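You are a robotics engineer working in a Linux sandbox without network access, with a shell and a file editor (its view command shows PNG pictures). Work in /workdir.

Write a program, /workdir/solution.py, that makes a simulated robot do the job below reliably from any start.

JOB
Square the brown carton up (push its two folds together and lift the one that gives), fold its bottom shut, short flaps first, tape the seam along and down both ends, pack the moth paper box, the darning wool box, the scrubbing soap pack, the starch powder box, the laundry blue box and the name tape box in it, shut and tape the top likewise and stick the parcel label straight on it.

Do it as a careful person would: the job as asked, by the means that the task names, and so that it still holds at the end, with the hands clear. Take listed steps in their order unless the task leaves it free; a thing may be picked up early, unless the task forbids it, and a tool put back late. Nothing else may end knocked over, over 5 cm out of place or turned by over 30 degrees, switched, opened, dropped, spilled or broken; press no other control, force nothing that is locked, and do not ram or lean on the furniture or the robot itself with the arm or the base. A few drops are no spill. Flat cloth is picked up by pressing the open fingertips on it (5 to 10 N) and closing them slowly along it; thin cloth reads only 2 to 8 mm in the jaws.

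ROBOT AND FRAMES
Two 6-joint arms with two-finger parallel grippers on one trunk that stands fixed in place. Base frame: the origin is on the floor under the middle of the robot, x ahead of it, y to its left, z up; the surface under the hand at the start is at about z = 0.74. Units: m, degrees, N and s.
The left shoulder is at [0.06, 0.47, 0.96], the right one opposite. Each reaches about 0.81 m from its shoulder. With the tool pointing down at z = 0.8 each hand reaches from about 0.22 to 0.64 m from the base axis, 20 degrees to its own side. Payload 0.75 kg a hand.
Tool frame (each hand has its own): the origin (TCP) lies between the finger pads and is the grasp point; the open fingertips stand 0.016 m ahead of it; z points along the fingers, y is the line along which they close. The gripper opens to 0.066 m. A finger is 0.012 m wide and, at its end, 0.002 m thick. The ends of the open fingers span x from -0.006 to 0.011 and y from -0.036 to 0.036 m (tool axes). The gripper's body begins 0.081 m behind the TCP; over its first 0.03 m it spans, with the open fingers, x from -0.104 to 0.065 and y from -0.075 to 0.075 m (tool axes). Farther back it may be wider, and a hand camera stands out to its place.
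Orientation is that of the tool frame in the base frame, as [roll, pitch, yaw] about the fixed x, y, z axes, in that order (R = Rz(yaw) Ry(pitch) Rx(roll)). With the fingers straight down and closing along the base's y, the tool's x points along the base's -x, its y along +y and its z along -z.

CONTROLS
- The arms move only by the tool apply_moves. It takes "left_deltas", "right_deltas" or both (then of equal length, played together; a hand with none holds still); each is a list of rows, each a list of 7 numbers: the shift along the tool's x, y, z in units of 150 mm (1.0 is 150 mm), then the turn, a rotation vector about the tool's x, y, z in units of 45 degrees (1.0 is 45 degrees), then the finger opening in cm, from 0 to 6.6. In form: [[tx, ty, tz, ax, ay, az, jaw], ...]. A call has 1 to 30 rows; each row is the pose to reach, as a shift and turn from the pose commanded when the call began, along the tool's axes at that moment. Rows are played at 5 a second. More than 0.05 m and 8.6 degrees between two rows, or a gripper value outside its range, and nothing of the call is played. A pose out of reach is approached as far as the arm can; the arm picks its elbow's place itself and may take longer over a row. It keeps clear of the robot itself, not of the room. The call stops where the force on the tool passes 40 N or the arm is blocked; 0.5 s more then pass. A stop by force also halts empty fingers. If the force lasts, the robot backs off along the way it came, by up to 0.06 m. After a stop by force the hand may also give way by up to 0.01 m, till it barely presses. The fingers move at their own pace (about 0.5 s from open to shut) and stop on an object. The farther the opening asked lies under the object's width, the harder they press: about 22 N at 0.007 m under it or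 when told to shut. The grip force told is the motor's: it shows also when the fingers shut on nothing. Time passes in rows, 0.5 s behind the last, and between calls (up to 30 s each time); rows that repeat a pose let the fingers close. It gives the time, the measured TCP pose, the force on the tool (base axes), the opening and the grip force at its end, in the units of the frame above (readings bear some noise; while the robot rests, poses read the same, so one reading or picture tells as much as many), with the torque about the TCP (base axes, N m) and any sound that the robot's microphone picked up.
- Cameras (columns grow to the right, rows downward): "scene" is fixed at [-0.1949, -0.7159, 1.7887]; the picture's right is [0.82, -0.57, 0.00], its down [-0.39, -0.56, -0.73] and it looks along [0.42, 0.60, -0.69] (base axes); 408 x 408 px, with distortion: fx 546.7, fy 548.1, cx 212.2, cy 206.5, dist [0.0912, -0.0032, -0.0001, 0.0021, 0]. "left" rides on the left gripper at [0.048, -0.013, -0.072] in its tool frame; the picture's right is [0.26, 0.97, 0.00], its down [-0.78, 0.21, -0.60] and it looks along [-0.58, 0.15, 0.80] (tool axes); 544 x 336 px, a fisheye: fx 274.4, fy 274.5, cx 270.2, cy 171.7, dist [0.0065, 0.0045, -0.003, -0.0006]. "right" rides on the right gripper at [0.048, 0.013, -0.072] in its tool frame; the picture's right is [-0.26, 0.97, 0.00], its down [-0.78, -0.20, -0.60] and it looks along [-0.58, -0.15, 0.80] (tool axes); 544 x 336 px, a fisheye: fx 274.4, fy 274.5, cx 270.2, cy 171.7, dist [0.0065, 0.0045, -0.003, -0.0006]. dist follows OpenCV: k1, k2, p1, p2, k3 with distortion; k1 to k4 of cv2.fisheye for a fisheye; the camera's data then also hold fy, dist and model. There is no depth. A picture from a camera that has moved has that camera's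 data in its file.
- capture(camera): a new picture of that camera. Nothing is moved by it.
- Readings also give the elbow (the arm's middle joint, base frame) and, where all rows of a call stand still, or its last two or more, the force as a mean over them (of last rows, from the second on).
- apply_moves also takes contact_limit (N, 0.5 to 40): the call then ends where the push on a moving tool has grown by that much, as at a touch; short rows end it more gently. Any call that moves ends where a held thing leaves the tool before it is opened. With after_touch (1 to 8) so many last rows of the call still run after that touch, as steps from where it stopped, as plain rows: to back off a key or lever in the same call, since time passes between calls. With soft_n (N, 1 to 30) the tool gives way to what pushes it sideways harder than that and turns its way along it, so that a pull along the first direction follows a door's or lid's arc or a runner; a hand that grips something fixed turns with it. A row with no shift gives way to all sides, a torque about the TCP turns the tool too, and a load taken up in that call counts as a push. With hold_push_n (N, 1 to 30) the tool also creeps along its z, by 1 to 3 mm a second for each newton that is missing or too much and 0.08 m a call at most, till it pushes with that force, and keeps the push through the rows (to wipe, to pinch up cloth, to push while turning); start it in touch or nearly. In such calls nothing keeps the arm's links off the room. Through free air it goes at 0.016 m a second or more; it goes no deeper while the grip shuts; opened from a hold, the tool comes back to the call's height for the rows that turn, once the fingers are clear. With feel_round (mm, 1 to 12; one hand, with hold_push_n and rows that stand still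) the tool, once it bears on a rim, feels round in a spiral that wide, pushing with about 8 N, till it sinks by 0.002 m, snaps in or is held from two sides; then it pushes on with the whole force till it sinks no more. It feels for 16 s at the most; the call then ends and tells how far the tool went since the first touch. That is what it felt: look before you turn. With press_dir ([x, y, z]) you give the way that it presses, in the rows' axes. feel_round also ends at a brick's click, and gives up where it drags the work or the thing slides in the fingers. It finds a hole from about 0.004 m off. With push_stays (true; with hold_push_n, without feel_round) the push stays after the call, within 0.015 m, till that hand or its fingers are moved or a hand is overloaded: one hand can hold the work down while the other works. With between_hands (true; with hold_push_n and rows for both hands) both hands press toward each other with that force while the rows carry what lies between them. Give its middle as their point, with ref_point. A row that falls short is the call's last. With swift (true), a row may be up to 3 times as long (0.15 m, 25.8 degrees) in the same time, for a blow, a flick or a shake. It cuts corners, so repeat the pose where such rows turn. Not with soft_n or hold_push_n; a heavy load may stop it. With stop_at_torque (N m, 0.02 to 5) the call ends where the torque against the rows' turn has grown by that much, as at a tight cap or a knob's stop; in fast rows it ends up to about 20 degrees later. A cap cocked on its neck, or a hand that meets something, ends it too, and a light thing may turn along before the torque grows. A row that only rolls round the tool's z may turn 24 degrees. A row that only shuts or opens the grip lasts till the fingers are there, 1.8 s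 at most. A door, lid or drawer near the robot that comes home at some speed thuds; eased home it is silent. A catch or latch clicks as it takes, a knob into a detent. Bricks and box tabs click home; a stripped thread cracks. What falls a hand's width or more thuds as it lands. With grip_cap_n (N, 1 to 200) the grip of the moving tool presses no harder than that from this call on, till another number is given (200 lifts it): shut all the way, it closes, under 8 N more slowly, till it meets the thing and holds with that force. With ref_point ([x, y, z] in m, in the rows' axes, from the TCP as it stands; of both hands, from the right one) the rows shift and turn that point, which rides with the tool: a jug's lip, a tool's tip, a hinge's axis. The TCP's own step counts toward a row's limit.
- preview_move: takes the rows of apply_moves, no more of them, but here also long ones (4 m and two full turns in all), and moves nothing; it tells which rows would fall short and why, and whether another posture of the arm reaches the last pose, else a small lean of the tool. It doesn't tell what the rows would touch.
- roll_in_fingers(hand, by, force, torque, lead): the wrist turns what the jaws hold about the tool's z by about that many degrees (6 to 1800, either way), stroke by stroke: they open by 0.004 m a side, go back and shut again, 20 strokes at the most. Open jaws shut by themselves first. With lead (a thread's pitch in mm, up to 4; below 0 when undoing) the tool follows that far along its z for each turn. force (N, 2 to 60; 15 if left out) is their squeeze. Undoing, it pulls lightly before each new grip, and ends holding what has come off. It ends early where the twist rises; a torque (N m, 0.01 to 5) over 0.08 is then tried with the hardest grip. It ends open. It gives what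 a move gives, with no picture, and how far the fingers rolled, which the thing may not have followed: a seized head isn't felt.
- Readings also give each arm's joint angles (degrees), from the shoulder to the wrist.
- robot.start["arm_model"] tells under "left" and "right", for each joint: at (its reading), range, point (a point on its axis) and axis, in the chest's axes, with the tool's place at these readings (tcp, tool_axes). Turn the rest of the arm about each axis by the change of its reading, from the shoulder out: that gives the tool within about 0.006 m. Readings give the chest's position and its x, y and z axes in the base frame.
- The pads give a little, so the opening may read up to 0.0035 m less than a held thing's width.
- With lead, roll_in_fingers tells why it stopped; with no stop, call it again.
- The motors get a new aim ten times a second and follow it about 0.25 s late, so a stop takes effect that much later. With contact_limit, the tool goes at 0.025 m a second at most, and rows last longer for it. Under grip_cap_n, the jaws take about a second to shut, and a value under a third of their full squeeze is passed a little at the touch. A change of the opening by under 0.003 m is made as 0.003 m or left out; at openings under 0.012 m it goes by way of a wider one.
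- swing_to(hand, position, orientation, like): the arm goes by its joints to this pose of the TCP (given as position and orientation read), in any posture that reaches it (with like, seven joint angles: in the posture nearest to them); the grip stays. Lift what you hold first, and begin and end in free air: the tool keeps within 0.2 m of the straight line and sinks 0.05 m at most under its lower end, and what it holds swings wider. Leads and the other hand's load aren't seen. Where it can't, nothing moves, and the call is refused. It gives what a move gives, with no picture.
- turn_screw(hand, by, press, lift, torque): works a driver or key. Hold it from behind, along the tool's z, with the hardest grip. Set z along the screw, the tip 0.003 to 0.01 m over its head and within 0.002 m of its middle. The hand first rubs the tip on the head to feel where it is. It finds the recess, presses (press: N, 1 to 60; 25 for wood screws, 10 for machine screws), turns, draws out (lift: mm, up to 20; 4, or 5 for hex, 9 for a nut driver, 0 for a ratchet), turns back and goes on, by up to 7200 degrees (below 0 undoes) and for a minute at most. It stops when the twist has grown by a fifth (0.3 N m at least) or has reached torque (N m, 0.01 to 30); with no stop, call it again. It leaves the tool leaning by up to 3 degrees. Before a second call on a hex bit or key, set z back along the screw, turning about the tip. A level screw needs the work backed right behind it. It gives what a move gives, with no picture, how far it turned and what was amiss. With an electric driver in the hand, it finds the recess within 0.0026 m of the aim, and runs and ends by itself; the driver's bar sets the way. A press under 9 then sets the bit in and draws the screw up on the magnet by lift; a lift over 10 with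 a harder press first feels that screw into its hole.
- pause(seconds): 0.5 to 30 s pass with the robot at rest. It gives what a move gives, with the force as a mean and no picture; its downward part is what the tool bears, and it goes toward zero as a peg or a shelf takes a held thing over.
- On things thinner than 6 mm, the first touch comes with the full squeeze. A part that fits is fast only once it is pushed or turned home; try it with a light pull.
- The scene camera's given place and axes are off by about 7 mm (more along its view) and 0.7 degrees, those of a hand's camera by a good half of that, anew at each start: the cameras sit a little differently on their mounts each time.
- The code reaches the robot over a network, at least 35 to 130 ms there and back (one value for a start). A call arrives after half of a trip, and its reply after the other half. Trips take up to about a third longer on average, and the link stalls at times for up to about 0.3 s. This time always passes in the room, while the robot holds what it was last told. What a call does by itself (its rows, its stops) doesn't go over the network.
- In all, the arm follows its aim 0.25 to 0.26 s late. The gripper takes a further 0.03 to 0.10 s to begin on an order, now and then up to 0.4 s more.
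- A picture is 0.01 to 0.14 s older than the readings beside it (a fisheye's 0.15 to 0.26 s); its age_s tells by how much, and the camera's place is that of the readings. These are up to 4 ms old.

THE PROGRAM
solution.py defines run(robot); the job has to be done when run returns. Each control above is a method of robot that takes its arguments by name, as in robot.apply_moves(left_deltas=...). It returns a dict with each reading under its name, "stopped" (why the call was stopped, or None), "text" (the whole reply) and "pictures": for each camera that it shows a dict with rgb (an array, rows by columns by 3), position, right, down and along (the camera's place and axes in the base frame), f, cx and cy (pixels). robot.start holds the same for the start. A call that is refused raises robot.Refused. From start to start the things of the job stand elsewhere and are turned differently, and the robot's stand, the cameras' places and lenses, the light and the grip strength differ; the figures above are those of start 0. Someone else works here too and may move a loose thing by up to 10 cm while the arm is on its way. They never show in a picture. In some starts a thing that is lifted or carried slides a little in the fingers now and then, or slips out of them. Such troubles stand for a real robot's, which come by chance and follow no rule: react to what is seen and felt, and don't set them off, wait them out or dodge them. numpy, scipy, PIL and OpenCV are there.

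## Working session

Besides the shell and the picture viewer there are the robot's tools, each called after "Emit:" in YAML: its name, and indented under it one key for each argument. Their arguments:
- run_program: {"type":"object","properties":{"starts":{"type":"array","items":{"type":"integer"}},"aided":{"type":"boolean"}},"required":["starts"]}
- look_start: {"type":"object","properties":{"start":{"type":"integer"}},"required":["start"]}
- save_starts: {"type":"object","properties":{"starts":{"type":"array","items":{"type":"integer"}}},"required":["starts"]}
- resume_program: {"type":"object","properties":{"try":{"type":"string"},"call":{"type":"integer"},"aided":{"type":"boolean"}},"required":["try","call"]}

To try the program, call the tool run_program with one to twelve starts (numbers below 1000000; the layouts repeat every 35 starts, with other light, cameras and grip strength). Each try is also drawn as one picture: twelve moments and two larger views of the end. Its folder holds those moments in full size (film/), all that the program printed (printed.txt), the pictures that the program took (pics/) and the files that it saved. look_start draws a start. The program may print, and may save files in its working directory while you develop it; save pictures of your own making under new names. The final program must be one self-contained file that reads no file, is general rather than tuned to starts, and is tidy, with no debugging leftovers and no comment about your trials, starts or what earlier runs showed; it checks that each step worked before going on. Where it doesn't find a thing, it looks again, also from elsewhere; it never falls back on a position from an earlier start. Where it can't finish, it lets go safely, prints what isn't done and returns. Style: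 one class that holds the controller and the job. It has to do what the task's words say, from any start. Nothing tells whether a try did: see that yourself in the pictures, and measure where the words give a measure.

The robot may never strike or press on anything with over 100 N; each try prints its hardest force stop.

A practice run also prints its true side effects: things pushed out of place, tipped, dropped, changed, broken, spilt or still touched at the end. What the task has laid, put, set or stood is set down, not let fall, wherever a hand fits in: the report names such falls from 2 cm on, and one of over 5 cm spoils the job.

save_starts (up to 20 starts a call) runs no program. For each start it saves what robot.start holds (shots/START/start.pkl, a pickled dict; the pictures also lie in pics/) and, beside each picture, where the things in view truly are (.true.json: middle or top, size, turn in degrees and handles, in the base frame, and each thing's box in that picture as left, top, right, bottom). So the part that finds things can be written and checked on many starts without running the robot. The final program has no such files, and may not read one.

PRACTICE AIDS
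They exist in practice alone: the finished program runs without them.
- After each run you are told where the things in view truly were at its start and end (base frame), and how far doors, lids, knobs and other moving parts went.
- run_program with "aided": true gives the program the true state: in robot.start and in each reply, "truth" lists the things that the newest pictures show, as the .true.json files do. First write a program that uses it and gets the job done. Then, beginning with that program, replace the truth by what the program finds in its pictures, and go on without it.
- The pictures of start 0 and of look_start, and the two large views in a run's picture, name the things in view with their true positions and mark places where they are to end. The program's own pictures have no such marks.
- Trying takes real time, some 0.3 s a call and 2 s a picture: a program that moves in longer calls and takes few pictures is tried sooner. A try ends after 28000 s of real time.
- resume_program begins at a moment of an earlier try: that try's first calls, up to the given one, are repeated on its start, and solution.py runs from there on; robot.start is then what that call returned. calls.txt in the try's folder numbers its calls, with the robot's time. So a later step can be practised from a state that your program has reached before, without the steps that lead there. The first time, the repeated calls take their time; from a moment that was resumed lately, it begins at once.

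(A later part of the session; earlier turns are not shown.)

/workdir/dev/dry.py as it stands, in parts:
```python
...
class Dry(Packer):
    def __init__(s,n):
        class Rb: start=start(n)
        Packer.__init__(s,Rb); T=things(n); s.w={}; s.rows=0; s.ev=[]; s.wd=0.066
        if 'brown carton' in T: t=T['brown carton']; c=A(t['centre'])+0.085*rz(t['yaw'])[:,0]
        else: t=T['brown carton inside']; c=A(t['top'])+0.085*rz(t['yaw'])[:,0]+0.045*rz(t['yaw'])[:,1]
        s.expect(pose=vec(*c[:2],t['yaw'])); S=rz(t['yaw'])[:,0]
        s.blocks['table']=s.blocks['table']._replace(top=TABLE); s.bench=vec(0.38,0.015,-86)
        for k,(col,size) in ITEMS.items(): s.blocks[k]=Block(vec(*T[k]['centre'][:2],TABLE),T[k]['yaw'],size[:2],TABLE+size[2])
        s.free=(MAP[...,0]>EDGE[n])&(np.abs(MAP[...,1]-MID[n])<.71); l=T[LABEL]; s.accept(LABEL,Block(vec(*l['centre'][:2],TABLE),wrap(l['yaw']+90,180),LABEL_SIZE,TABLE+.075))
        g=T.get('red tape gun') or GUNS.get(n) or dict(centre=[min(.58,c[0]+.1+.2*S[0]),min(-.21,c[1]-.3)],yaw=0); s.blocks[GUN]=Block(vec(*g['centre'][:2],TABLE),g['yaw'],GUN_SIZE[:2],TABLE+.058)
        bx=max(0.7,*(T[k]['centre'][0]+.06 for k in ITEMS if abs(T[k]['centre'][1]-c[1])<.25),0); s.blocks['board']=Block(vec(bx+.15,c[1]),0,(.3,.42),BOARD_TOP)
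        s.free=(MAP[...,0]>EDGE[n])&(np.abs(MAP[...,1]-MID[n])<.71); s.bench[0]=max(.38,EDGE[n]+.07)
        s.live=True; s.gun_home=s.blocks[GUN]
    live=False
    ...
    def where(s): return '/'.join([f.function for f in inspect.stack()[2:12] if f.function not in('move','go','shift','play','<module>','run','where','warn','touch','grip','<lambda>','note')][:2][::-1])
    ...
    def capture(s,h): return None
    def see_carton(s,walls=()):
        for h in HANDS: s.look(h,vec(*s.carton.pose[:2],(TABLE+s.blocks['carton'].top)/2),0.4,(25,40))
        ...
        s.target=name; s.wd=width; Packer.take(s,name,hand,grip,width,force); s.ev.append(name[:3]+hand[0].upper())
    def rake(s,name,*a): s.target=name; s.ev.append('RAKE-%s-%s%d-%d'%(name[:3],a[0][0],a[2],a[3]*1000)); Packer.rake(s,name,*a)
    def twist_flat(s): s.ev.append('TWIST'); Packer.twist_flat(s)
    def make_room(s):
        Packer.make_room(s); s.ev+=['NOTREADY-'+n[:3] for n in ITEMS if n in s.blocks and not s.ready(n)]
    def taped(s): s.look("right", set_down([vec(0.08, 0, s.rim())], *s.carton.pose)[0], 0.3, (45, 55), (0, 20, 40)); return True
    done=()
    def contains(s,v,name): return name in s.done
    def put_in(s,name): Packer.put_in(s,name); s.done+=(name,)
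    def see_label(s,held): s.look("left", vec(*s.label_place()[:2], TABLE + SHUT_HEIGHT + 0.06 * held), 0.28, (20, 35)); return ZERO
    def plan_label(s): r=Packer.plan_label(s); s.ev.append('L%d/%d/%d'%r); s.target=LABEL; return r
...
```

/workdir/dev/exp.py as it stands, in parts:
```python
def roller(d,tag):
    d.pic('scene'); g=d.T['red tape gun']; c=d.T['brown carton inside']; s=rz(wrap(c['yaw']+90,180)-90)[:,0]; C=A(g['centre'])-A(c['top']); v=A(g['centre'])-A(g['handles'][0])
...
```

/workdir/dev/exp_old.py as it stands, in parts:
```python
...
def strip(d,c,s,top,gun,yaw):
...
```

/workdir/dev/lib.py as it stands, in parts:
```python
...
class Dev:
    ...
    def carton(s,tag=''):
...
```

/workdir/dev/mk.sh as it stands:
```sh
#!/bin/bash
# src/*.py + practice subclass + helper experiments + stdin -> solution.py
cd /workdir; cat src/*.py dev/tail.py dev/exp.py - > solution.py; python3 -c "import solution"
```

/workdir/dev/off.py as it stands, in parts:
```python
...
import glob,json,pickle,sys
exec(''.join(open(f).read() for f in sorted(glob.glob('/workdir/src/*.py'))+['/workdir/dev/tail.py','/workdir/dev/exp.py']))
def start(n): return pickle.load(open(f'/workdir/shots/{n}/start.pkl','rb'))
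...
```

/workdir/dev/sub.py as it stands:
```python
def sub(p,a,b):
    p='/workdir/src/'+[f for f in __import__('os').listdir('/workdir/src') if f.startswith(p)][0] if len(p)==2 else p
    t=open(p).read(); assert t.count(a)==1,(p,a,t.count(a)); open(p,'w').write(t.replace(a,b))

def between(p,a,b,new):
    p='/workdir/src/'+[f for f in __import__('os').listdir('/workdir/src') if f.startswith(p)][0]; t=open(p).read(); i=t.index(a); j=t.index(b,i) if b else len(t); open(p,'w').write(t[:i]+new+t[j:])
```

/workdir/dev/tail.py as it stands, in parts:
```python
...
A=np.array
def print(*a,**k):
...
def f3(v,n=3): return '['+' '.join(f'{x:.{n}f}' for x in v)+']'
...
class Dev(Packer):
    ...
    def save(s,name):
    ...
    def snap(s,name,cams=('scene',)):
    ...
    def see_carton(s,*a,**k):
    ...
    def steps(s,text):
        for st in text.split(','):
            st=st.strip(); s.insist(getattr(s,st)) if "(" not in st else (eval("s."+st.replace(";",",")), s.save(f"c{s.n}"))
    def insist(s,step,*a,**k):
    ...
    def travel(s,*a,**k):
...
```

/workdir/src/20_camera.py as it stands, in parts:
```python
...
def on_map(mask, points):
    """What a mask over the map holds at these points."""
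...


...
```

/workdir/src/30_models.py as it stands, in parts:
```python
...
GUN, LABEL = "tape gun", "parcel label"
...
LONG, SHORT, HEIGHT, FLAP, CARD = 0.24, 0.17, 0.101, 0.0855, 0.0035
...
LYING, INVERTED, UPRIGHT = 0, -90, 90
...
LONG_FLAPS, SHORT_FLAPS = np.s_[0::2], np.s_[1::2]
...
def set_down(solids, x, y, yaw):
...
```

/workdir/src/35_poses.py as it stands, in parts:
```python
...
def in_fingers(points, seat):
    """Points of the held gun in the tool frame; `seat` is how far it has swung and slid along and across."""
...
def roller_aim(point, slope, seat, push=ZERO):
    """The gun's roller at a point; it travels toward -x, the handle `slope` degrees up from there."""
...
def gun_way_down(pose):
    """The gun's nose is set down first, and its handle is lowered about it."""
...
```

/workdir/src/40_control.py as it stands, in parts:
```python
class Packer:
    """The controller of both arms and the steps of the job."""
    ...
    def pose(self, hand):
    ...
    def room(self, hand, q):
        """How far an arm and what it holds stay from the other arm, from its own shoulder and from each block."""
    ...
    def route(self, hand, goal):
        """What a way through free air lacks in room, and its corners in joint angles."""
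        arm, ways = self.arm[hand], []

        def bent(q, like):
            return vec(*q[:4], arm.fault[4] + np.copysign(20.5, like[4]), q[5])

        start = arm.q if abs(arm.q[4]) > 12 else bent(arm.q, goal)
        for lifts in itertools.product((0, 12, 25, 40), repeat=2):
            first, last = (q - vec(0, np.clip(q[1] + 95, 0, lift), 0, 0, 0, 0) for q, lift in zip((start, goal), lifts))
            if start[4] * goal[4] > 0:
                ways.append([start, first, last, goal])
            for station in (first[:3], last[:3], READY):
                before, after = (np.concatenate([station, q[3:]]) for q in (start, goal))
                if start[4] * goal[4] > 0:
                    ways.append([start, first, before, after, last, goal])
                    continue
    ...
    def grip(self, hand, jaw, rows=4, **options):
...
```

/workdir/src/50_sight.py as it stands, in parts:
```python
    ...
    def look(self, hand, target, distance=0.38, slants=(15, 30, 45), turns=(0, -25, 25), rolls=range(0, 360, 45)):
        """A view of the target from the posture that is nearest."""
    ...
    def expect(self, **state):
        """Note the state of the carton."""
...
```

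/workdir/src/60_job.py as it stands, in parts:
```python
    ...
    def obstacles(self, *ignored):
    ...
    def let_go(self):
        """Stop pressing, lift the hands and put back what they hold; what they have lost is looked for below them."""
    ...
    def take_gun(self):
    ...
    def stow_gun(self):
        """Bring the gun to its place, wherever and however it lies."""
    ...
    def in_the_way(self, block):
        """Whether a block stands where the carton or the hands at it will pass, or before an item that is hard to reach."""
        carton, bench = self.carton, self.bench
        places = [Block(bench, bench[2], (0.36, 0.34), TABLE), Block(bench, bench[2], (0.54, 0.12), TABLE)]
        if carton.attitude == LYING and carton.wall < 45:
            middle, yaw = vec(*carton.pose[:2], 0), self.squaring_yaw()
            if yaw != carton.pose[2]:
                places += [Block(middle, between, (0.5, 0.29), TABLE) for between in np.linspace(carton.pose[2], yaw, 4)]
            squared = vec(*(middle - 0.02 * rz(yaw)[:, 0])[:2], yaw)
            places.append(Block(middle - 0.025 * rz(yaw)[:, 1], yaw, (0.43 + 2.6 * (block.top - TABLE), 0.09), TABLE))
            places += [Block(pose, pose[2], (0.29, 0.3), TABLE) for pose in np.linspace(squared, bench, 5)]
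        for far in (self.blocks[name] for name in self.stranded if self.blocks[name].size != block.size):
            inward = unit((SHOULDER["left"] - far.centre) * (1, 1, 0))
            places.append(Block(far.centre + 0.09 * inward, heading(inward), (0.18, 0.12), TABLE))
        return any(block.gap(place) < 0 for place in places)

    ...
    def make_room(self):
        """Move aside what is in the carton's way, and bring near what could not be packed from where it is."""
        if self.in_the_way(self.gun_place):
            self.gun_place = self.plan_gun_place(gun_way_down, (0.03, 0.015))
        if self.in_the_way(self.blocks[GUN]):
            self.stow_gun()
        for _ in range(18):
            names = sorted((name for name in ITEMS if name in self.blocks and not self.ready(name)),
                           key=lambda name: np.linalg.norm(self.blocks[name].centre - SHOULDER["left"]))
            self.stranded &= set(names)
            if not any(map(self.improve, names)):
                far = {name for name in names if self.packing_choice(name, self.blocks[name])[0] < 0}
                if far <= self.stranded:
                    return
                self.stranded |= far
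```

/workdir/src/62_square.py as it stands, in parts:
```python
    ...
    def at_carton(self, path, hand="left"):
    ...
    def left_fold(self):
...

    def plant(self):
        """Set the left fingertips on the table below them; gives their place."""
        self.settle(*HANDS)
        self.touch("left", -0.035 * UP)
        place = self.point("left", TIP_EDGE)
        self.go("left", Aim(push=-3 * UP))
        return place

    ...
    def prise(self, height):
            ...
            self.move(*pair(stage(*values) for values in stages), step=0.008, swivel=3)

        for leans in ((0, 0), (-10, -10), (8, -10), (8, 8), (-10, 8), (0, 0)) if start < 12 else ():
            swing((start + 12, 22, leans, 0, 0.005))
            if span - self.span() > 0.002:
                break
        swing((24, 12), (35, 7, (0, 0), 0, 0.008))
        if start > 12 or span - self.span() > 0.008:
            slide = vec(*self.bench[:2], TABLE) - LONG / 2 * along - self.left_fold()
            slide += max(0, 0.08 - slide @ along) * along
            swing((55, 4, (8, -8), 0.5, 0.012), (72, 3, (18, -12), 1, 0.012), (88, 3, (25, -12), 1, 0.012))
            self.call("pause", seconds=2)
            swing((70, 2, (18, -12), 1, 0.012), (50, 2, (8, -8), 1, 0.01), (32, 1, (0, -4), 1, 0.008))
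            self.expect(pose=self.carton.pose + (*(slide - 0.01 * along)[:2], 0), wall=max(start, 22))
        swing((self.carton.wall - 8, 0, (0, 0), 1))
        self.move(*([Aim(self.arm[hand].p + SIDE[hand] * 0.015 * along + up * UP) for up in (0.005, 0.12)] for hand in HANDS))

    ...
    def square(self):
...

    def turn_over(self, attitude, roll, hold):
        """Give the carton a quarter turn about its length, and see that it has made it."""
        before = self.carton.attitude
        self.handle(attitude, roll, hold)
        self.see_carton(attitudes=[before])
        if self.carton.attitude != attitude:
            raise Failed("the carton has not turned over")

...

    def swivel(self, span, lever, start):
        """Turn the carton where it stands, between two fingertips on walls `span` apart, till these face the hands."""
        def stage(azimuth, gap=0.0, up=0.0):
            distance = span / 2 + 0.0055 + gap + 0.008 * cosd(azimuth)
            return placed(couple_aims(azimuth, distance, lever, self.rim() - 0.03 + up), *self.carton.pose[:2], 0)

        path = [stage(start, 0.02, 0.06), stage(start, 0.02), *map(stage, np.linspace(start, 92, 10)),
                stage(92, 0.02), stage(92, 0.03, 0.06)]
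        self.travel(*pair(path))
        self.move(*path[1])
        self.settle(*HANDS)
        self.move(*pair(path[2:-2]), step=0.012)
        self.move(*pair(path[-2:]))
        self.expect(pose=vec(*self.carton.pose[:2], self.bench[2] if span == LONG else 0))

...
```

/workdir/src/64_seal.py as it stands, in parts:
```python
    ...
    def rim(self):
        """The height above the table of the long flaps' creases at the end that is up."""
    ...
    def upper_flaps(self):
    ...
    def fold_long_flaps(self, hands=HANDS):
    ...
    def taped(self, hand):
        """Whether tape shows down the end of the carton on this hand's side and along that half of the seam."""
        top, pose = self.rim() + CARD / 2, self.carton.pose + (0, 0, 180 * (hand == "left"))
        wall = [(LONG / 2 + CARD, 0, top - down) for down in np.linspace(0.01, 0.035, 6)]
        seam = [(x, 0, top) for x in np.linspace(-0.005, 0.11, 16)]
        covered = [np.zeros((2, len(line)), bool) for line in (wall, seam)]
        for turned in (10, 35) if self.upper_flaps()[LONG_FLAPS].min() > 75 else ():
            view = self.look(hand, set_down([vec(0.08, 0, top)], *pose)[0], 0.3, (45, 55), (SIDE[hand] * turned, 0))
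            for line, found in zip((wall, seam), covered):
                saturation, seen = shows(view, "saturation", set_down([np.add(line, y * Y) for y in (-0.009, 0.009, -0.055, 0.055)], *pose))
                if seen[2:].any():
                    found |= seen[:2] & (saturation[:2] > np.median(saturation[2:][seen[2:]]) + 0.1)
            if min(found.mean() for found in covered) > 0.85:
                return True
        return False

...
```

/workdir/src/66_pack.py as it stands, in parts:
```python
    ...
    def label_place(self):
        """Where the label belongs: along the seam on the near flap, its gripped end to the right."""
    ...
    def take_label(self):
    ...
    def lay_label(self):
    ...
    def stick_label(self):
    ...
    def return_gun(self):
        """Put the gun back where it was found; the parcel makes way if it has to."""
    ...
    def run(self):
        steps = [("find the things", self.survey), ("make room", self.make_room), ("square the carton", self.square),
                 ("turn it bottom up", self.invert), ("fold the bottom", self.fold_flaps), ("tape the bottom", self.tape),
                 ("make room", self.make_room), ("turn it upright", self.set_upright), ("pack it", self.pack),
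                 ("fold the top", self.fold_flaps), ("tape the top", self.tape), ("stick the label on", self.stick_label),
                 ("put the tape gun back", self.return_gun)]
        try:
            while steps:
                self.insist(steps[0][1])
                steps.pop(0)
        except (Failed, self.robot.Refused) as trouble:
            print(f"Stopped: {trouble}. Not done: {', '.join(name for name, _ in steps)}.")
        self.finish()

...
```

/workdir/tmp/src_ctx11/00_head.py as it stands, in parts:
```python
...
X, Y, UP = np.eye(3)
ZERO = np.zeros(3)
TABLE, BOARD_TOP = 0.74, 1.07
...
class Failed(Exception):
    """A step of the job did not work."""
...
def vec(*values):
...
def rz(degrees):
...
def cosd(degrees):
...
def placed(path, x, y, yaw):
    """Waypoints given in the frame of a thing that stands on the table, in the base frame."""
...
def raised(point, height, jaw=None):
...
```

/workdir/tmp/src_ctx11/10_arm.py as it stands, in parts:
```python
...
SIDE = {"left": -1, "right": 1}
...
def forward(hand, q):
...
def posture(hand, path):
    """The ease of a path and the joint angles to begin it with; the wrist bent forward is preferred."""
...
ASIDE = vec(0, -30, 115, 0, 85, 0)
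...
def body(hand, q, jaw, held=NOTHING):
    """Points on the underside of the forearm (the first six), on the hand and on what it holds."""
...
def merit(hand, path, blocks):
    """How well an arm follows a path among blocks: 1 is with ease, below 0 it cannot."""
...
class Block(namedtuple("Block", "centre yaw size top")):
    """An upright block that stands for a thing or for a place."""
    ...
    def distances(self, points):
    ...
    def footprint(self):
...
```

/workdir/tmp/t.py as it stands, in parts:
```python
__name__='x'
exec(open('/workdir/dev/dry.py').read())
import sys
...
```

```bash
cd /workdir; cat > tmp/e.py <<'E'
exec(open('/workdir/dev/sub.py').read())
between('62','    def turn_over','    def swivel','''    def turn_to(self, goal):
        """Tip the carton over, in quarter turns about its length, till it has this attitude."""
        possible = ()
        for _ in range(7):
            self.see_carton((55,), possible)
            now = self.carton.attitude
            if now == goal:
                return
            if goal == INVERTED and self.carton.wall < 84:
                self.square()
            possible = now, now + np.clip(goal - now, -90, 90)
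            self.attempt(self.handle, possible[1], *((-90, vec(0, 0.03, 0.05)) if possible[1] == UPRIGHT else (90, 0.05 * UP)))
        raise Failed("the carton does not turn over")

''')
sub('66','("turn it bottom up", self.invert)','("turn it bottom up", self.turn_to, INVERTED)')
sub('66','("turn it upright", self.set_upright)','("turn it upright", self.turn_to, UPRIGHT)')
sub('66','self.insist(steps[0][1])','self.insist(*steps[0][1:])')
sub('66','join(name for name, _ in steps)','join(step[0] for step in steps)')
sub('64','(SIDE[hand] * turned, 0))','(SIDE[hand] * turned,))')
p='/workdir/dev/dry.py'
sub(p,'def see_carton(s,walls=()):','def see_carton(s,walls=(),attitudes=()):')
sub(p,"""s.ev.append('RAKE-%s-%s%d-%d'%(name[:3],a[0][0],a[2],a[3]*1000))""","""s.ev.append('RAKE-%s-%s-l%d-h%d-%d'%(name[:3],a[0][0],a[2],a[3],a[4]*1000))""")
between_old="""    def taped(s): s.look("right", set_down([vec(0.08, 0, s.rim())], *s.carton.pose)[0], 0.3, (45, 55), (0, 20, 40)); return True
"""
sub(p,between_old,"""    ends=(0,0)
    def taped(s,h):
        if s.upper_flaps()[LONG_FLAPS].min()<75: s.ends=(0,0); return False
        s.look(h, set_down([vec(0.08, 0, s.rim())], *(s.carton.pose+(0,0,180*(h=='left'))))[0], 0.3, (45, 55), (SIDE[h]*10,)); return s.ends[h=='right']
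    def tape_end(s): Packer.tape_end(s); s.ends=(s.ends[0],1)
    def spin(s): Packer.spin(s); s.ends=s.ends[::-1]
    def see_seat(s): p,R=s.pose('right'); s.look("left", p + R @ in_fingers(ZERO, ZERO), 0.33, (45, 60), (12,)); return ZERO
    heard=property(lambda s:['rip'],lambda s,v:None)
    def attempt(s,step,*a): step(*a); return True
    laid=False
""")
sub(p,"0.28, (20, 35)); return ZERO","0.28, (20, 35)); s.laid|=held; return ZERO if s.laid else None")
sub(p,"s.live=True; s.gun_home=s.blocks[GUN]","s.live=True; s.gun_home=s.gun_place=s.blocks[GUN]")
sub('/workdir/dev/tail.py','''s.insist(getattr(s,st)) if "(" not in st else (eval("s."+st.replace(";",",")), s.save(f"c{s.n}"))''','''s.insist(getattr(s,st.split("(")[0]),*(eval("("+st.split("(")[1].replace(";",",").replace(")",",)")) if "(" in st else ()))''')
E
python3 tmp/e.py; S="make_room,square,turn_to(INVERTED),fold_flaps,tape,make_room,turn_to(UPRIGHT),pack,fold_flaps,tape,stick_label,return_gun"; echo "$S" > dev/steps.txt; export OMP_NUM_THREADS=1; (timeout 560 python3 dev/dry.py "$S" $(seq 0 2 34) > tmp/d0.txt 2>&1 &  timeout 560 python3 dev/dry.py "$S" $(seq 1 2 33) > tmp/d1.txt 2>&1; wait); sort -n tmp/d0.txt tmp/d1.txt | cut -c1-420
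```

```text
0 14s tapR scrL TWIST tapR tapR motL darL scrL staL lauL namL tapR tapR L-15/30/-1 tapR fold_long_flaps/bend:l-other=-2 fold_long_flaps/bend:r-other=-2 lay_label/take_label:r-feeder=-29
1 15s tapR scrL staL NOTREADY-nam NOTREADY-nam tapR tapR RAKE-nam-l-l32-h1-90 namL motL darL scrL staL lauL namL tapR tapR L0/40/-1 tapR square/overbend:r-tape g=-1 fold_long_flaps/bend:l-other=-2 fold_long_flaps/bend:r-other=-2 lay_label/take_label:r-table=-13 lay_label/take_label:r-feeder=-23 travel/follow:r-tape g=-54 travel/follow:r-table=-20
2 16s tapR darL RAKE-nam-l-l26-h1-35 motL scrL staL RAKE-nam-l-l20-h1-60 tapR tapR motL darL scrL staL lauL namL tapR tapR L0/20/1 tapR fold_long_flaps/bend:l-other=-2 fold_long_flaps/bend:r-other=-2 lay_label/take_label:r-feeder=-23
3 14s tapR motL tapR tapR motL darL scrL staL lauL namL tapR tapR L0/20/1 tapR fold_long_flaps/bend:l-other=-2 fold_long_flaps/bend:r-other=-2 lay_label/take_label:r-feeder=-23
4 15s tapR staL namL RAKE-mot-l-l32-h1-60 motL tapR tapR motL darL scrL staL lauL namL tapR tapR L15/20/1 tapR square/overbend:r-tape g=-4 fold_long_flaps/bend:l-other=-2 fold_long_flaps/bend:r-other=-2 lay_label/take_label:r-feeder=-33
5 14s tapR staL tapR tapR motL darL scrL staL lauL namL tapR tapR L0/20/1 tapR fold_long_flaps/bend:l-other=-2 fold_long_flaps/bend:r-other=-2 lay_label/take_label:r-feeder=-23
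6 16s tapR RAKE-nam-l-l32-h1-35 NOTREADY-nam NOTREADY-nam tapR tapR RAKE-nam-l-l20-h1-90 namL scrL motL darL scrL staL lauL namL tapR tapR L0/20/1 tapR fold_long_flaps/bend:l-other=-2 fold_long_flaps/bend:r-other=-2 lay_label/take_label:r-feeder=-23
7 15s tapR scrL darL staL namL tapR tapR motL darL scrL staL lauL namL tapR tapR L0/20/1 tapR square/prise:r-tape g=-8 square/overbend:r-tape g=-4 fold_long_flaps/bend:l-other=-2 fold_long_flaps/bend:r-other=-2 lay_label/take_label:r-feeder=-23
8 15s tapR scrL RAKE-mot-l-l50-h1-60 lauL NOTREADY-mot NOTREADY-mot tapR tapR RAKE-mot-l-l20-h1-90 motL scrL motL darL scrL staL lauL namL tapR tapR L0/20/1 tapR fold_long_flaps/bend:l-other=-2 fold_long_flaps/bend:r-other=-2 lay_label/take_label:r-feeder=-23
9 14s tapR scrL namL motL tapR tapR motL darL scrL staL lauL namL tapR tapR L15/20/1 tapR fold_long_flaps/bend:l-other=-2 fold_long_flaps/bend:r-other=-2 lay_label/take_label:r-feeder=-33
10 13s tapR lauL tapR tapR motL darL scrL staL lauL namL tapR tapR L0/20/1 tapR fold_long_flaps/bend:l-other=-2 fold_long_flaps/bend:r-other=-2 lay_label/take_label:r-feeder=-23
11 12s tapR darL tapR tapR motL darL scrL staL lauL namL tapR tapR L0/40/1 tapR fold_long_flaps/bend:l-other=-2 fold_long_flaps/bend:r-other=-2 lay_label/take_label:r-table=-13 lay_label/take_label:r-feeder=-23
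12 13s tapR tapR tapR motL darL scrL staL lauL namL tapR tapR L0/40/1 tapR fold_long_flaps/bend:l-other=-2 fold_long_flaps/bend:r-other=-2 lay_label/take_label:r-table=-13 lay_label/take_label:r-feeder=-22
13 14s tapR scrL namL RAKE-mot-l-l26-h1-90 tapR tapR motL darL scrL staL lauL namL tapR tapR L15/20/1 tapR square/overbend:r-tape g=-5 fold_long_flaps/bend:l-other=-2 fold_long_flaps/bend:r-other=-2 lay_label/take_label:r-feeder=-33
14 23s tapR darL scrL lauL RAKE-mot-l-l32-h1-60 motL RAKE-nam-l-l40-h0-90 namL tapR tapR motL darL scrL staL lauL namL tapR tapR L0/20/1 tapR fold_long_flaps/bend:l-other=-2 fold_long_flaps/bend:r-other=-2 lay_label/take_label:r-feeder=-23
15 14s tapR namL RAKE-mot-l-l40-h0-90 motL tapR tapR motL darL scrL staL lauL namL tapR tapR L0/30/-1 tapR prise/swing:r-tape g=-3 square/prise:r-tape g=-14 square/overbend:r-tape g=0 fold_long_flaps/bend:l-other=-2 fold_long_flaps/bend:r-other=-2 lay_label/take_label:r-feeder=-23
16 13s tapR tapR tapR motL darL scrL staL lauL namL tapR tapR L-15/20/-1 tapR fold_long_flaps/bend:l-other=-2 fold_long_flaps/bend:r-other=-2 lay_label/take_label:r-feeder=-33
17 14s tapR scrL motL tapR tapR motL darL scrL staL lauL namL tapR tapR L0/20/1 tapR fold_long_flaps/bend:l-other=-2 fold_long_flaps/bend:r-other=-2 lay_label/take_label:r-feeder=-23
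18 12s tapR scrL motL tapR tapR motL darL scrL staL lauL namL tapR tapR L15/40/1 tapR prise/swing:r-tape g=-11 square/prise:r-tape g=-20 square/overbend:r-tape g=-4 fold_long_flaps/bend:l-other=-2 fold_long_flaps/bend:r-other=-2 lay_label/take_label:r-table=-13 lay_label/take_label:r-feeder=-26
19 15s tapR darL scrL namL motL TWIST tapR tapR motL darL scrL staL lauL namL tapR tapR L0/20/1 tapR fold_long_flaps/bend:l-other=-2 fold_long_flaps/bend:r-other=-2 lay_label/take_label:r-feeder=-23
20 14s tapR scrL staL RAKE-dar-l-l20-h1-60 tapR tapR motL darL scrL staL lauL namL tapR tapR L45/40/1 tapR fold_long_flaps/bend:l-other=-2 fold_long_flaps/bend:r-other=-2 lay_label/take_label:r-table=-13 lay_label/take_label:r-feeder=-46 travel/follow:r-feeder=-2 stick_label/lay_label:rlim2=2
21 13s tapR scrL namL motL tapR tapR motL darL scrL staL lauL namL tapR tapR L-30/20/-1 tapR fold_long_flaps/bend:l-other=-2 fold_long_flaps/bend:r-other=-2 lay_label/take_label:r-feeder=-49
22 14s tapR darL RAKE-nam-l-l44-h1-90 namL tapR tapR motL darL scrL staL lauL namL tapR tapR L0/20/1 tapR fold_long_flaps/bend:l-other=-2 fold_long_flaps/bend:r-other=-2 lay_label/take_label:r-feeder=-23
23 14s tapR scrL namL tapR tapR motL darL scrL staL lauL namL tapR tapR L15/30/1 tapR fold_long_flaps/bend:l-other=-2 fold_long_flaps/bend:r-other=-2 lay_label/take_label:r-feeder=-29
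24 2s FAILED there is no room for the tape gun
25 15s tapR scrL namL NOTREADY-mot NOTREADY-mot tapR tapR RAKE-mot-l-l38-h1-90 namL motL darL scrL staL lauL namL tapR tapR L0/40/-1 tapR square/overbend:r-tape g=-1 fold_long_flaps/bend:l-other=-2 fold_long_flaps/bend:r-other=-2 lay_label/take_label:r-table=-13 lay_label/take_label:r-feeder=-23 travel/follow:r-tape g=-54 travel/follow:r-table=-20
26 14s tapR darL motL tapR tapR motL darL scrL staL lauL namL tapR tapR L0/20/1 tapR fold_long_flaps/bend:l-other=-2 fold_long_flaps/bend:r-other=-2 lay_label/take_label:r-feeder=-23
27 13s tapR TWIST tapR tapR motL darL scrL staL lauL namL tapR tapR L0/20/1 tapR fold_long_flaps/bend:l-other=-2 fold_long_flaps/bend:r-other=-2 lay_label/take_label:r-feeder=-23
28 14s lauL scrL namL TWIST tapR tapR motL darL scrL staL lauL namL tapR tapR L0/20/1 square/prise:r-tape g=-20 prise/swing:r-tape g=-23 square/overbend:r-tape g=-6 fold_long_flaps/bend:l-other=-2 fold_long_flaps/bend:r-other=-2 lay_label/take_label:r-feeder=-23
29 14s tapR lauL RAKE-mot-l-l44-h1-90 tapR tapR motL darL scrL staL lauL namL tapR tapR L0/20/1 tapR fold_long_flaps/bend:l-other=-2 fold_long_flaps/bend:r-other=-2 lay_label/take_label:r-feeder=-23
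30 14s tapR scrL lauL namL NOTREADY-sta NOTREADY-sta tapR tapR RAKE-sta-l-l44-h1-90 lauL staL scrL motL darL scrL staL lauL namL tapR tapR L0/40/-1 tapR square/prise:r-tape g=-8 square/overbend:r-tape g=-4 fold_long_flaps/bend:l-other=-2 fold_long_flaps/bend:r-other=-2 lay_label/take_label:r-table=-13 lay_label/take_label:r-feeder=-23 travel/follow:r-tape g=-54 travel/follow:r-table=-20
31 12s tapR scrL tapR tapR motL darL scrL staL lauL namL tapR tapR L0/20/1 tapR fold_long_flaps/bend:l-other=-2 fold_long_flaps/bend:r-other=-2 lay_label/take_label:r-feeder=-23
32 15s tapR scrL staL RAKE-nam-l-l50-h1-90 namL tapR tapR motL darL scrL staL lauL namL tapR tapR L0/30/-1 tapR square/overbend:r-feeder=0 fold_long_flaps/bend:l-other=-2 fold_long_flaps/bend:r-other=-2 travel/follow:r-self=-3 lay_label/take_label:r-self=-1 lay_label/take_label:r-feeder=-23
33 15s tapR scrL staL RAKE-dar-l-l44-h1-90 motL tapR tapR motL darL scrL staL lauL namL tapR tapR L0/20/1 tapR fold_long_flaps/bend:l-other=-2 fold_long_flaps/bend:r-other=-2 lay_label/take_label:r-feeder=-23
34 14s tapR lauL NOTREADY-nam NOTREADY-nam tapR tapR RAKE-nam-r-l40-h0-60 RAKE-nam-r-l26-h1-60 namR motL darL scrL staL lauL namR tapR tapR L0/40/1 tapR prise/swing:r-tape g=-10 square/prise:r-tape g=-14 fold_long_flaps/bend:l-other=-2 fold_long_flaps/bend:r-other=-2 put_in/put_in:rreach=-598 lay_label/take_label:r-table=-13 lay_label/take_label:r-feeder=-23
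```

```bash
cd /workdir; cat dev/plan.py | head -30; cat > tmp/a.py <<'E'
import sys; sys.argv=['x']; __name__='m'
exec(open('/workdir/dev/dry.py').read())
d=Dry(24); print({k:(f3(b.centre[:2]),round(b.yaw),b.size) for k,b in d.blocks.items() if k in(GUN,'feeder','carton','board')},d.bench)
home=d.gun_home; bl=d.obstacles(GUN); R=[]
for x in np.arange(.3,.75,.03):
  for y in np.arange(-.75,-.15,.03):
    for yaw in range(-135,136,15):
        t=home._replace(centre=vec(x,y,TABLE),yaw=yaw); P=t.footprint(); g=min(o.distances(P).min() for o in d.obstacles('table',GUN))
        if g>0.005 and not d.in_the_way(t):
            m=merit('right',gun_way_down(t.pose),bl)
            if m>0: R.append((round(on_map(d.free,P).mean(),2),round(g,3),round(m,2),round(x,2),round(y,2),yaw))
print(sorted(R)[-8:])
d=Dry(1); d.travel(ASIDE,ASIDE); d.expect(pose=d.bench.copy(),attitude=UPRIGHT,wall=90,flaps=np.full((2,4),90.)); path=d.take_label(); q=posture('right',placed(path,*d.label_place()))[1]; lack,way=d.route('right',q); print(lack,[f3(w,0) for w in way])
for a,b in zip(way,way[1:]):
    for q in np.linspace(a,b,4): P=body('right',q,0,d.arm['right'].held); print(f3(P[:-2,2].min(keepdims=True)),f3(P[-2:].mean(0)),f3(forward('right',q)[0]))
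E
python3 tmp/a.py
```

```text
exec(open('/workdir/dev/dry.py').read().split("if __name__")[0])
COL=dict(green=(0,170,0),purple=(150,0,200),yellow=(220,200,0),pink=(255,120,180),blue=(0,60,255),red=(255,0,0))
def plan(d,title='',marks=()):
    k=260; im=np.full((int(.85*k),int(1.6*k),3),255,np.uint8); px=lambda p:(int((.8-p[1])*k),int((.9-p[0])*k))
    def poly(b,c,t=1): cv2.polylines(im,[A([px(b.centre+rz(b.yaw)@vec(sx*b.size[0]/2,sy*b.size[1]/2,0)) for sx,sy in((1,1),(1,-1),(-1,-1),(-1,1))])],True,c,t)
    for n,b in d.blocks.items():
        if n not in('table','stand'): poly(b._replace(centre=vec(*b.centre[:2],0)),COL[ITEMS[n][0]] if n in ITEMS else (0,0,0),2 if n in marks else 1)
    poly(Block(vec(*d.bench[:2],0),-88,(.24,.17),0),(170,170,170))
    for h in HANDS: cv2.circle(im,px(SHOULDER[h]),int(.597*k),(200,200,255),1)
    cv2.putText(im,title,(4,14),0,.5,(0,0,0),1); return im
if __name__=='__main__':
    ims=[]
    for n in map(int,sys.argv[1:]):
        d=Dry(n); d.travel(ASIDE,ASIDE)
        try: d.make_room()
        except Failed as e: print(n,e)
        ims.append(plan(d,str(n),[k for k in ITEMS if not d.ready(k)]))
    tile(ims,3)
{'board': ('[0.850 0.100]', 0, (0.3, 0.42)), 'carton': ('[0.400 0.100]', -90, array([0.41014074, 0.272     ])), 'feeder': ('[0.486 -0.355]', 0, (0.118, 0.12)), 'tape gun': ('[0.424 -0.197]', 4, (0.307, 0.125))} [ 3.8e-01  1.5e-02 -8.6e+01]
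[(np.float64(0.9), np.float64(0.029), np.float64(0.15), np.float64(0.63), np.float64(-0.45), -120), (np.float64(0.93), np.float64(0.023), np.float64(0.31), np.float64(0.63), np.float64(-0.42), -90), (np.float64(0.95), np.float64(0.022), np.float64(0.19), np.float64(0.63), np.float64(-0.42), -105), (np.float64(0.96), np.float64(0.014), np.float64(0.03), np.float64(0.63), np.float64(-0.42), -120), (np.float64(0.97), np.float64(0.008), 1.0, np.float64(0.57), np.float64(-0.48), 15), (np.float64(0.97), np.float64(0.015), 1.0, np.float64(0.6), np.float64(-0.48), 15), (np.float64(1.0), np.float64(0.016), np.float64(0.0), np.float64(0.63), np.float64(-0.39), -105), (np.float64(1.0), np.float64(0.023), np.float64(0.13), np.float64(0.63), np.float64(-0.39), -90)]
0 ['[4 4 158 5 -52 88]', '[4 4 158 5 -52 88]', '[4 4 158 5 -52 88]', '[36 5 115 5 -52 88]', '[36 5 115 93 -20 -37]', '[36 5 115 93 20 -37]', '[36 5 115 93 52 -37]', '[36 5 115 93 52 -37]', '[36 17 115 93 52 -37]']
[0.855] [0.522 -0.458 0.831] [0.420 -0.458 0.900]
[0.855] [0.522 -0.458 0.831] [0.420 -0.458 0.900]
[0.855] [0.522 -0.458 0.831] [0.420 -0.458 0.900]
[0.855] [0.522 -0.458 0.831] [0.420 -0.458 0.900]
[0.855] [0.522 -0.458 0.831] [0.420 -0.458 0.900]
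[0.855] [0.522 -0.458 0.831] [0.420 -0.458 0.900]
[0.855] [0.522 -0.458 0.831] [0.420 -0.458 0.900]
[0.855] [0.522 -0.458 0.831] [0.420 -0.458 0.900]
[0.855] [0.522 -0.458 0.831] [0.420 -0.458 0.900]
[0.911] [0.603 -0.349 0.937] [0.489 -0.371 0.979]
[0.984] [0.630 -0.223 1.062] [0.516 -0.269 1.074]
[1.059] [0.601 -0.103 1.199] [0.498 -0.169 1.181]
[1.059] [0.601 -0.103 1.199] [0.498 -0.169 1.181]
[1.037] [0.655 -0.197 1.109] [0.534 -0.219 1.125]
[1.003] [0.646 -0.242 1.006] [0.534 -0.241 1.059]
[0.983] [0.609 -0.229 0.931] [0.512 -0.228 1.007]
[0.983] [0.609 -0.229 0.931] [0.512 -0.228 1.007]
[0.978] [0.584 -0.157 0.924] [0.494 -0.184 1.004]
[0.977] [0.544 -0.092 0.925] [0.467 -0.145 1.007]
[0.978] [0.492 -0.037 0.936] [0.433 -0.113 1.015]
[0.978] [0.492 -0.037 0.936] [0.433 -0.113 1.015]
[0.982] [0.446 -0.004 0.950] [0.404 -0.094 1.024]
[0.988] [0.396 0.020 0.969] [0.372 -0.080 1.037]
[0.996] [0.343 0.035 0.991] [0.339 -0.073 1.051]
[0.996] [0.343 0.035 0.991] [0.339 -0.073 1.051]
[0.996] [0.343 0.035 0.991] [0.339 -0.073 1.051]
[0.996] [0.343 0.035 0.991] [0.339 -0.073 1.051]
[0.996] [0.343 0.035 0.991] [0.339 -0.073 1.051]
[0.996] [0.343 0.035 0.991] [0.339 -0.073 1.051]
[0.968] [0.344 0.035 0.954] [0.343 -0.070 1.019]
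[0.940] [0.343 0.034 0.918] [0.346 -0.068 0.987]
[0.911] [0.339 0.032 0.881] [0.346 -0.068 0.954]
```

```bash
cd /workdir; cat > tmp/e.py <<'E'
exec(open('/workdir/dev/sub.py').read())
sub('60','(0.43 + 2.6 * (block.top - TABLE), 0.09)','(np.interp(block.top - TABLE, (0.038, 0.058), (0.52, 0.65)), 0.09)')
sub('60','gun_way_down, (0.03, 0.015))','gun_way_down, (0.03, 0.018, 0.008))')
E
python3 tmp/e.py; cat > tmp/a.py <<'E'
import sys; sys.argv=['x']; __name__='m'
exec(open('/workdir/dev/dry.py').read())
d=Dry(1); d.travel(ASIDE,ASIDE)
for st in open('/workdir/dev/steps.txt').read().strip().split(',')[:-2]: eval("d."+st+("" if "(" in st else "()"))
r=d.route
def route(h,g):
    lack,way=r(h,g)
    if h=='right': print('route',round(lack,3),len(d.arm[h].held),[f3(w,0) for w in way][1:],f3(d.room(h,way[0])[2:4]),f3(d.room(h,g)[2:4]))
    return lack,way
d.route=route; d.w={}; d.stick_label(); print(d.w); d.w={}; print('ret'); d.return_gun(); print(d.w)
E
python3 tmp/a.py
```

```text
route 0 0 ['[22 -4 122 59 61 -6]', '[22 -4 122 59 61 -6]', '[18 5 111 65 74 23]', '[18 5 111 65 74 23]'] [0.216 0.190] [0.249 0.233]
route 0 0 ['[18 5 111 65 74 23]', '[18 5 111 65 74 23]', '[-9 -6 108 2 75 -51]', '[-9 -6 108 2 75 -51]'] [0.249 0.233] [0.243 0.245]
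route 0 0 ['[-9 -6 108 2 75 -51]', '[-9 -6 108 2 75 -51]', '[-9 -6 108 2 75 -51]', '[-9 -6 108 5 20 89]', '[-9 -6 108 5 -20 89]', '[-9 -6 108 5 -60 89]', '[4 10 159 5 -60 89]', '[4 10 159 5 -60 89]'] [0.243 0.256] [0.095 0.098]
route 0 2 ['[4 4 158 5 -52 88]', '[4 4 158 5 -52 88]', '[36 5 115 5 -52 88]', '[36 5 115 93 -20 -37]', '[36 5 115 93 20 -37]', '[36 5 115 93 52 -37]', '[36 5 115 93 52 -37]', '[36 17 115 93 52 -37]'] [0.091 0.118] [0.141 0.139]
route 0 0 ['[16 15 127 85 66 -49]', '[16 15 127 85 66 -49]', '[18 5 111 65 74 23]', '[18 5 111 65 74 23]'] [0.139 0.156] [0.249 0.233]
{'lay_label/take_label:r-feeder': -23}
ret
route 0 0 ['[18 5 111 65 74 23]', '[18 5 111 65 74 23]', '[-6 -18 120 -2 75 25]', '[-6 -18 120 -2 75 25]'] [0.249 0.233] [0.243 0.202]
route 0 0 ['[-6 -18 120 -2 75 25]', '[-6 -18 120 -2 75 25]', '[-24 5 126 0 49 -9]', '[-24 5 126 0 49 -9]'] [0.243 0.202] [0.100 0.138]
route 0 5 ['[-24 -3 110 0 73 -9]', '[-24 -3 110 0 73 -9]', '[17 15 88 0 73 -9]', '[17 15 88 0 77 9]', '[17 15 88 0 77 9]', '[17 15 88 0 77 9]'] [0.105 0.225] [0.096 0.301]
route 0 0 ['[19 12 109 0 59 11]', '[19 12 109 0 59 11]', '[8 -8 111 2 75 -52]', '[8 -8 111 2 75 -52]'] [0.130 0.217] [0.243 0.229]
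{}
```

```bash
cd /workdir; cat > dev/dryall.sh <<'E'
#!/bin/bash
cd /workdir; export OMP_NUM_THREADS=1; S=$(cat dev/steps.txt); L=(${@:-$(seq 0 34)}); A=(); B=(); for i in "${!L[@]}"; do (( i%2 )) && A+=(${L[$i]}) || B+=(${L[$i]}); done
(timeout 570 python3 dev/dry.py "$S" ${A[@]} > tmp/d0.txt 2>&1 &  timeout 570 python3 dev/dry.py "$S" ${B[@]} > tmp/d1.txt 2>&1; wait)
sort -n tmp/d0.txt tmp/d1.txt | sed 's/tapR tapR motL darL scrL staL lauL namL tapR tapR/../; s/fold_long_flaps.bend:.-other=-2//g; s/lay_label.take_label:r-feeder=-[0-9]*//; s/lay_label.take_label:r-table=-13//; s/  */ /g' | cut -c1-300
E
chmod +x dev/dryall.sh; dev/dryall.sh 1 24 25 30 28 18 15 34 7 13
```

```text
1 15s tapR scrL staL NOTREADY-nam NOTREADY-nam tapR tapR RAKE-nam-l-l32-h1-90 namL motL darL scrL staL lauL namL tapR tapR L0/20/1 tapR 
7 14s tapR scrL darL staL namL .. L0/20/1 tapR square/overbend:r-tape g=-6 
13 14s tapR scrL namL RAKE-mot-l-l26-h1-90 .. L15/20/1 tapR square/overbend:r-tape g=-1 
15 14s tapR namL RAKE-mot-l-l40-h0-90 motL .. L0/30/-1 tapR prise/swing:r-tape g=-3 square/prise:r-tape g=-14 square/overbend:r-tape g=0 
18 14s tapR scrL motL .. L15/40/1 tapR prise/swing:r-tape g=-11 square/prise:r-tape g=-20 square/overbend:r-tape g=-4 
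24 16s tapR namL .. L0/20/1 tapR 
25 14s tapR scrL namL NOTREADY-mot NOTREADY-mot tapR tapR RAKE-mot-l-l38-h1-90 namL motL darL scrL staL lauL namL tapR tapR L0/40/-1 tapR square/prise:r-tape g=-2 travel/follow:r-tape g=-42 travel/follow:r-table=-20
28 13s tapR lauL scrL namL TWIST .. L0/20/1 tapR square/overbend:r-tape g=-3 
30 15s tapR scrL lauL namL NOTREADY-sta NOTREADY-sta tapR tapR RAKE-sta-l-l44-h1-90 lauL staL scrL motL darL scrL staL lauL namL tapR tapR L0/40/-1 tapR travel/follow:r-tape g=-53 travel/follow:r-table=-20
34 14s tapR lauL NOTREADY-nam NOTREADY-nam tapR tapR RAKE-nam-r-l40-h0-60 RAKE-nam-r-l26-h1-60 namR motL darL scrL staL lauL namR tapR tapR L0/40/1 tapR prise/swing:r-tape g=-10 square/prise:r-tape g=-14 put_in/put_in:rreach=-598 
```

```bash
cd /workdir; sed -i 's/d=Dry(1); d.travel/d=Dry(30); d.travel/' tmp/a.py; python3 tmp/a.py | cut -c1-330 | sed -n 3,6p; cat > tmp/b.py <<'E'
import sys; sys.argv=['x']; __name__='m'
exec(open('/workdir/dev/dry.py').read())
for n in (18,15,34):
    d=Dry(n); d.travel(ASIDE,ASIDE); d.make_room(); g=d.blocks[GUN]; w=d.warn; seen=[]
    def warn(k,v):
        if 'tape' in k:
            P=body('right',d.arm['right'].q,d.arm['right'].jaw); i=g.distances(P).argmin(); seen.append((v,i,f3((P[i]-g.centre)@rz(g.yaw)),f3((P[i]-d.arm['right'].p)@d.arm['right'].R),d.where()))
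    d.warn=warn; d.square(); print(n,f3(g.pose),f3(d.gun_home.pose),min(seen))
E
python3 tmp/b.py
```

```text
route 0 0 ['[13 -6 108 -2 75 22]', '[13 -6 108 -2 75 22]', '[13 -6 108 -2 75 22]', '[13 -6 108 13 20 -100]', '[13 -6 108 13 -20 -100]', '[13 -6 108 13 -17 -100]', '[5 -4 150 13 -17 -100]', '[5 -4 150 13 -17 -100]'] [0.244 0.257] [0.124 0.136]
route 0 2 ['[5 -8 148 20 20 -106]', '[5 -8 148 20 20 -106]', '[36 -8 116 94 52 143]', '[36 17 116 94 52 143]'] [0.065 0.151] [0.141 0.134]
route 0 0 ['[16 15 128 86 65 131]', '[16 15 128 86 65 131]', '[20 -6 129 83 55 51]', '[20 -6 129 83 55 51]'] [0.139 0.130] [0.221 0.204]
{'lay_label/take_label:r-table': -13, 'lay_label/take_label:r-feeder': -23, 'travel/follow:r-tape g': -53, 'travel/follow:r-table': -20}
18 [0.390 -0.420 -45.000] [0.562 -0.300 2.000] (-20, np.int64(7), '[-0.100 0.041 0.038]', '[0.008 0.002 0.016]', 'square/prise')
15 [0.360 -0.420 -60.000] [0.455 -0.270 -7.000] (-14, np.int64(7), '[-0.138 0.048 0.038]', '[0.008 0.002 0.016]', 'square/prise')
34 [0.330 -0.510 -75.000] [0.474 -0.397 4.000] (-14, np.int64(7), '[-0.113 0.049 0.038]', '[0.008 0.002 0.016]', 'square/prise')
```

```bash
cd /workdir; cat > tmp/e.py <<'E'
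exec(open('/workdir/dev/sub.py').read())
sub('40','''        start = arm.q if abs(arm.q[4]) > 12 else bent(arm.q, goal)
''','''        starts = [arm.q] if abs(arm.q[4]) > 12 else [bent(arm.q, goal), bent(arm.q, -goal)]
        start = max(starts, key=lambda q: min(0.03, *self.room(hand, q)))
''')
sub('62','''            slide = vec(*self.bench[:2], TABLE) - LONG / 2 * along - self.left_fold()
            slide += max(0, 0.08 - slide @ along) * along
''','''            slide = self.squaring_slide(yaw)
''')
sub('62','''    def plant(self)''','''    def squaring_slide(self, yaw):
        """How the carton is slid toward the work place while it is first raised."""
        along = rz(yaw)[:, 0]
        slide = vec(*(self.bench - self.carton.pose)[:2], 0) + SHORT * cosd(self.carton.wall) / 2 * along
        return slide + max(0, 0.08 - slide @ along) * along

    def plant(self)''')
sub('60','''            places.append(Block(middle - 0.025 * rz(yaw)[:, 1], yaw, (np.interp(block.top - TABLE, (0.038, 0.058), (0.52, 0.65)), 0.09), TABLE))
''','''            hands = np.interp(block.top - TABLE, (0.038, 0.058), (0.52, 0.65)), 0.09
            places += [Block(middle - 0.025 * rz(yaw)[:, 1] + slid, yaw, hands, TABLE) for slid in (ZERO, self.squaring_slide(yaw))]
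''')
E
python3 tmp/e.py; dev/dryall.sh
```

```text
0 14s tapR scrL TWIST .. L-15/30/-1 tapR 
1 15s tapR scrL staL NOTREADY-nam NOTREADY-nam tapR tapR RAKE-nam-l-l32-h1-90 namL motL darL scrL staL lauL namL tapR tapR L0/20/1 tapR 
2 14s tapR darL RAKE-nam-l-l26-h1-35 motL scrL staL RAKE-nam-l-l20-h1-60 .. L0/20/1 tapR 
3 13s tapR scrL motL .. L0/20/1 tapR 
4 14s tapR staL namL RAKE-mot-l-l32-h1-60 motL .. L0/20/1 tapR 
5 13s tapR staL .. L0/20/1 tapR 
6 14s tapR RAKE-nam-l-l32-h1-35 NOTREADY-nam NOTREADY-nam tapR tapR RAKE-nam-l-l20-h1-90 namL scrL motL darL scrL staL lauL namL tapR tapR L0/20/1 tapR 
7 14s tapR scrL darL staL namL .. L0/20/1 tapR 
8 14s tapR scrL RAKE-mot-l-l50-h1-60 lauL NOTREADY-mot NOTREADY-mot tapR tapR RAKE-mot-l-l20-h1-90 motL scrL motL darL scrL staL lauL namL tapR tapR L0/20/1 tapR 
9 13s tapR scrL namL motL .. L15/20/1 tapR 
10 12s tapR lauL .. L0/20/1 tapR 
11 13s tapR darL .. L0/20/-1 tapR 
12 12s tapR .. L0/20/1 tapR 
13 12s tapR scrL namL RAKE-mot-l-l26-h1-90 .. L15/20/1 tapR 
14 22s tapR darL scrL lauL RAKE-mot-l-l32-h1-60 motL RAKE-nam-l-l40-h0-90 namL .. L0/20/1 tapR 
15 14s tapR namL RAKE-mot-l-l40-h0-90 motL .. L0/20/1 tapR 
16 12s tapR .. L-15/20/-1 tapR 
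17 13s tapR scrL motL .. L0/20/1 tapR 
18 13s tapR scrL motL .. L0/20/1 tapR 
19 15s tapR darL scrL namL motL TWIST .. L0/20/1 tapR 
20 13s tapR scrL staL RAKE-dar-l-l20-h1-60 .. L45/40/1 tapR travel/follow:r-feeder=-2 stick_label/lay_label:rlim2=2
21 12s tapR scrL namL motL .. L-30/20/-1 tapR 
22 14s tapR darL RAKE-nam-l-l44-h1-90 namL .. L0/20/1 tapR 
23 14s tapR scrL namL .. L15/30/1 tapR 
24 15s tapR namL .. L0/20/1 tapR 
25 15s tapR scrL namL NOTREADY-mot NOTREADY-mot tapR tapR RAKE-mot-l-l38-h1-90 namL motL darL scrL staL lauL namL tapR tapR L0/20/1 tapR 
26 14s tapR darL motL .. L0/20/1 tapR 
27 14s tapR scrL TWIST .. L0/40/1 tapR 
28 13s tapR lauL scrL namL TWIST .. L0/40/1 tapR 
29 13s tapR lauL RAKE-mot-l-l44-h1-90 .. L0/20/1 tapR 
30 16s tapR scrL lauL namL NOTREADY-sta NOTREADY-sta tapR tapR RAKE-sta-l-l44-h1-90 lauL staL scrL motL darL scrL staL lauL namL tapR tapR L0/20/1 tapR 
31 12s tapR scrL .. L0/20/1 tapR 
32 15s tapR scrL staL RAKE-nam-l-l50-h1-90 namL .. L0/30/-1 tapR square/overbend:r-feeder=0 travel/follow:r-self=-3 lay_label/take_label:r-self=-1 
33 14s tapR scrL staL RAKE-dar-l-l44-h1-90 motL .. L0/20/1 tapR 
34 14s tapR lauL NOTREADY-nam NOTREADY-nam tapR tapR RAKE-nam-r-l40-h0-60 RAKE-nam-r-l26-h1-60 namR motL darL scrL staL lauL namR tapR tapR L0/20/1 tapR put_in/put_in:rreach=-598 
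```

```bash
cd /workdir
dev/mk.sh <<'E'
def trial(robot):
    d=Dev(robot,'082_start5/c186'); d.n=186; d.LIMIT=520
    for x,z,sl in ((.16,-.05,105),(.2,.1,100),(.2,0,80)):
        d.take_gun()
        p=d.at_carton([roller_aim(vec(x,0,d.rim()+z),sl,ZERO)]); d.travel(right=p); d.grip('right',6,8); d.grip('right',0)
        d.let_go(); d.snap('dropped'); print(d.T['red tape gun'])
        d.stow_gun(); d.snap('stowed'); print(d.n,d.T['red tape gun'],f3(d.gun_place.pose))
E
```

```text
(no output)
```

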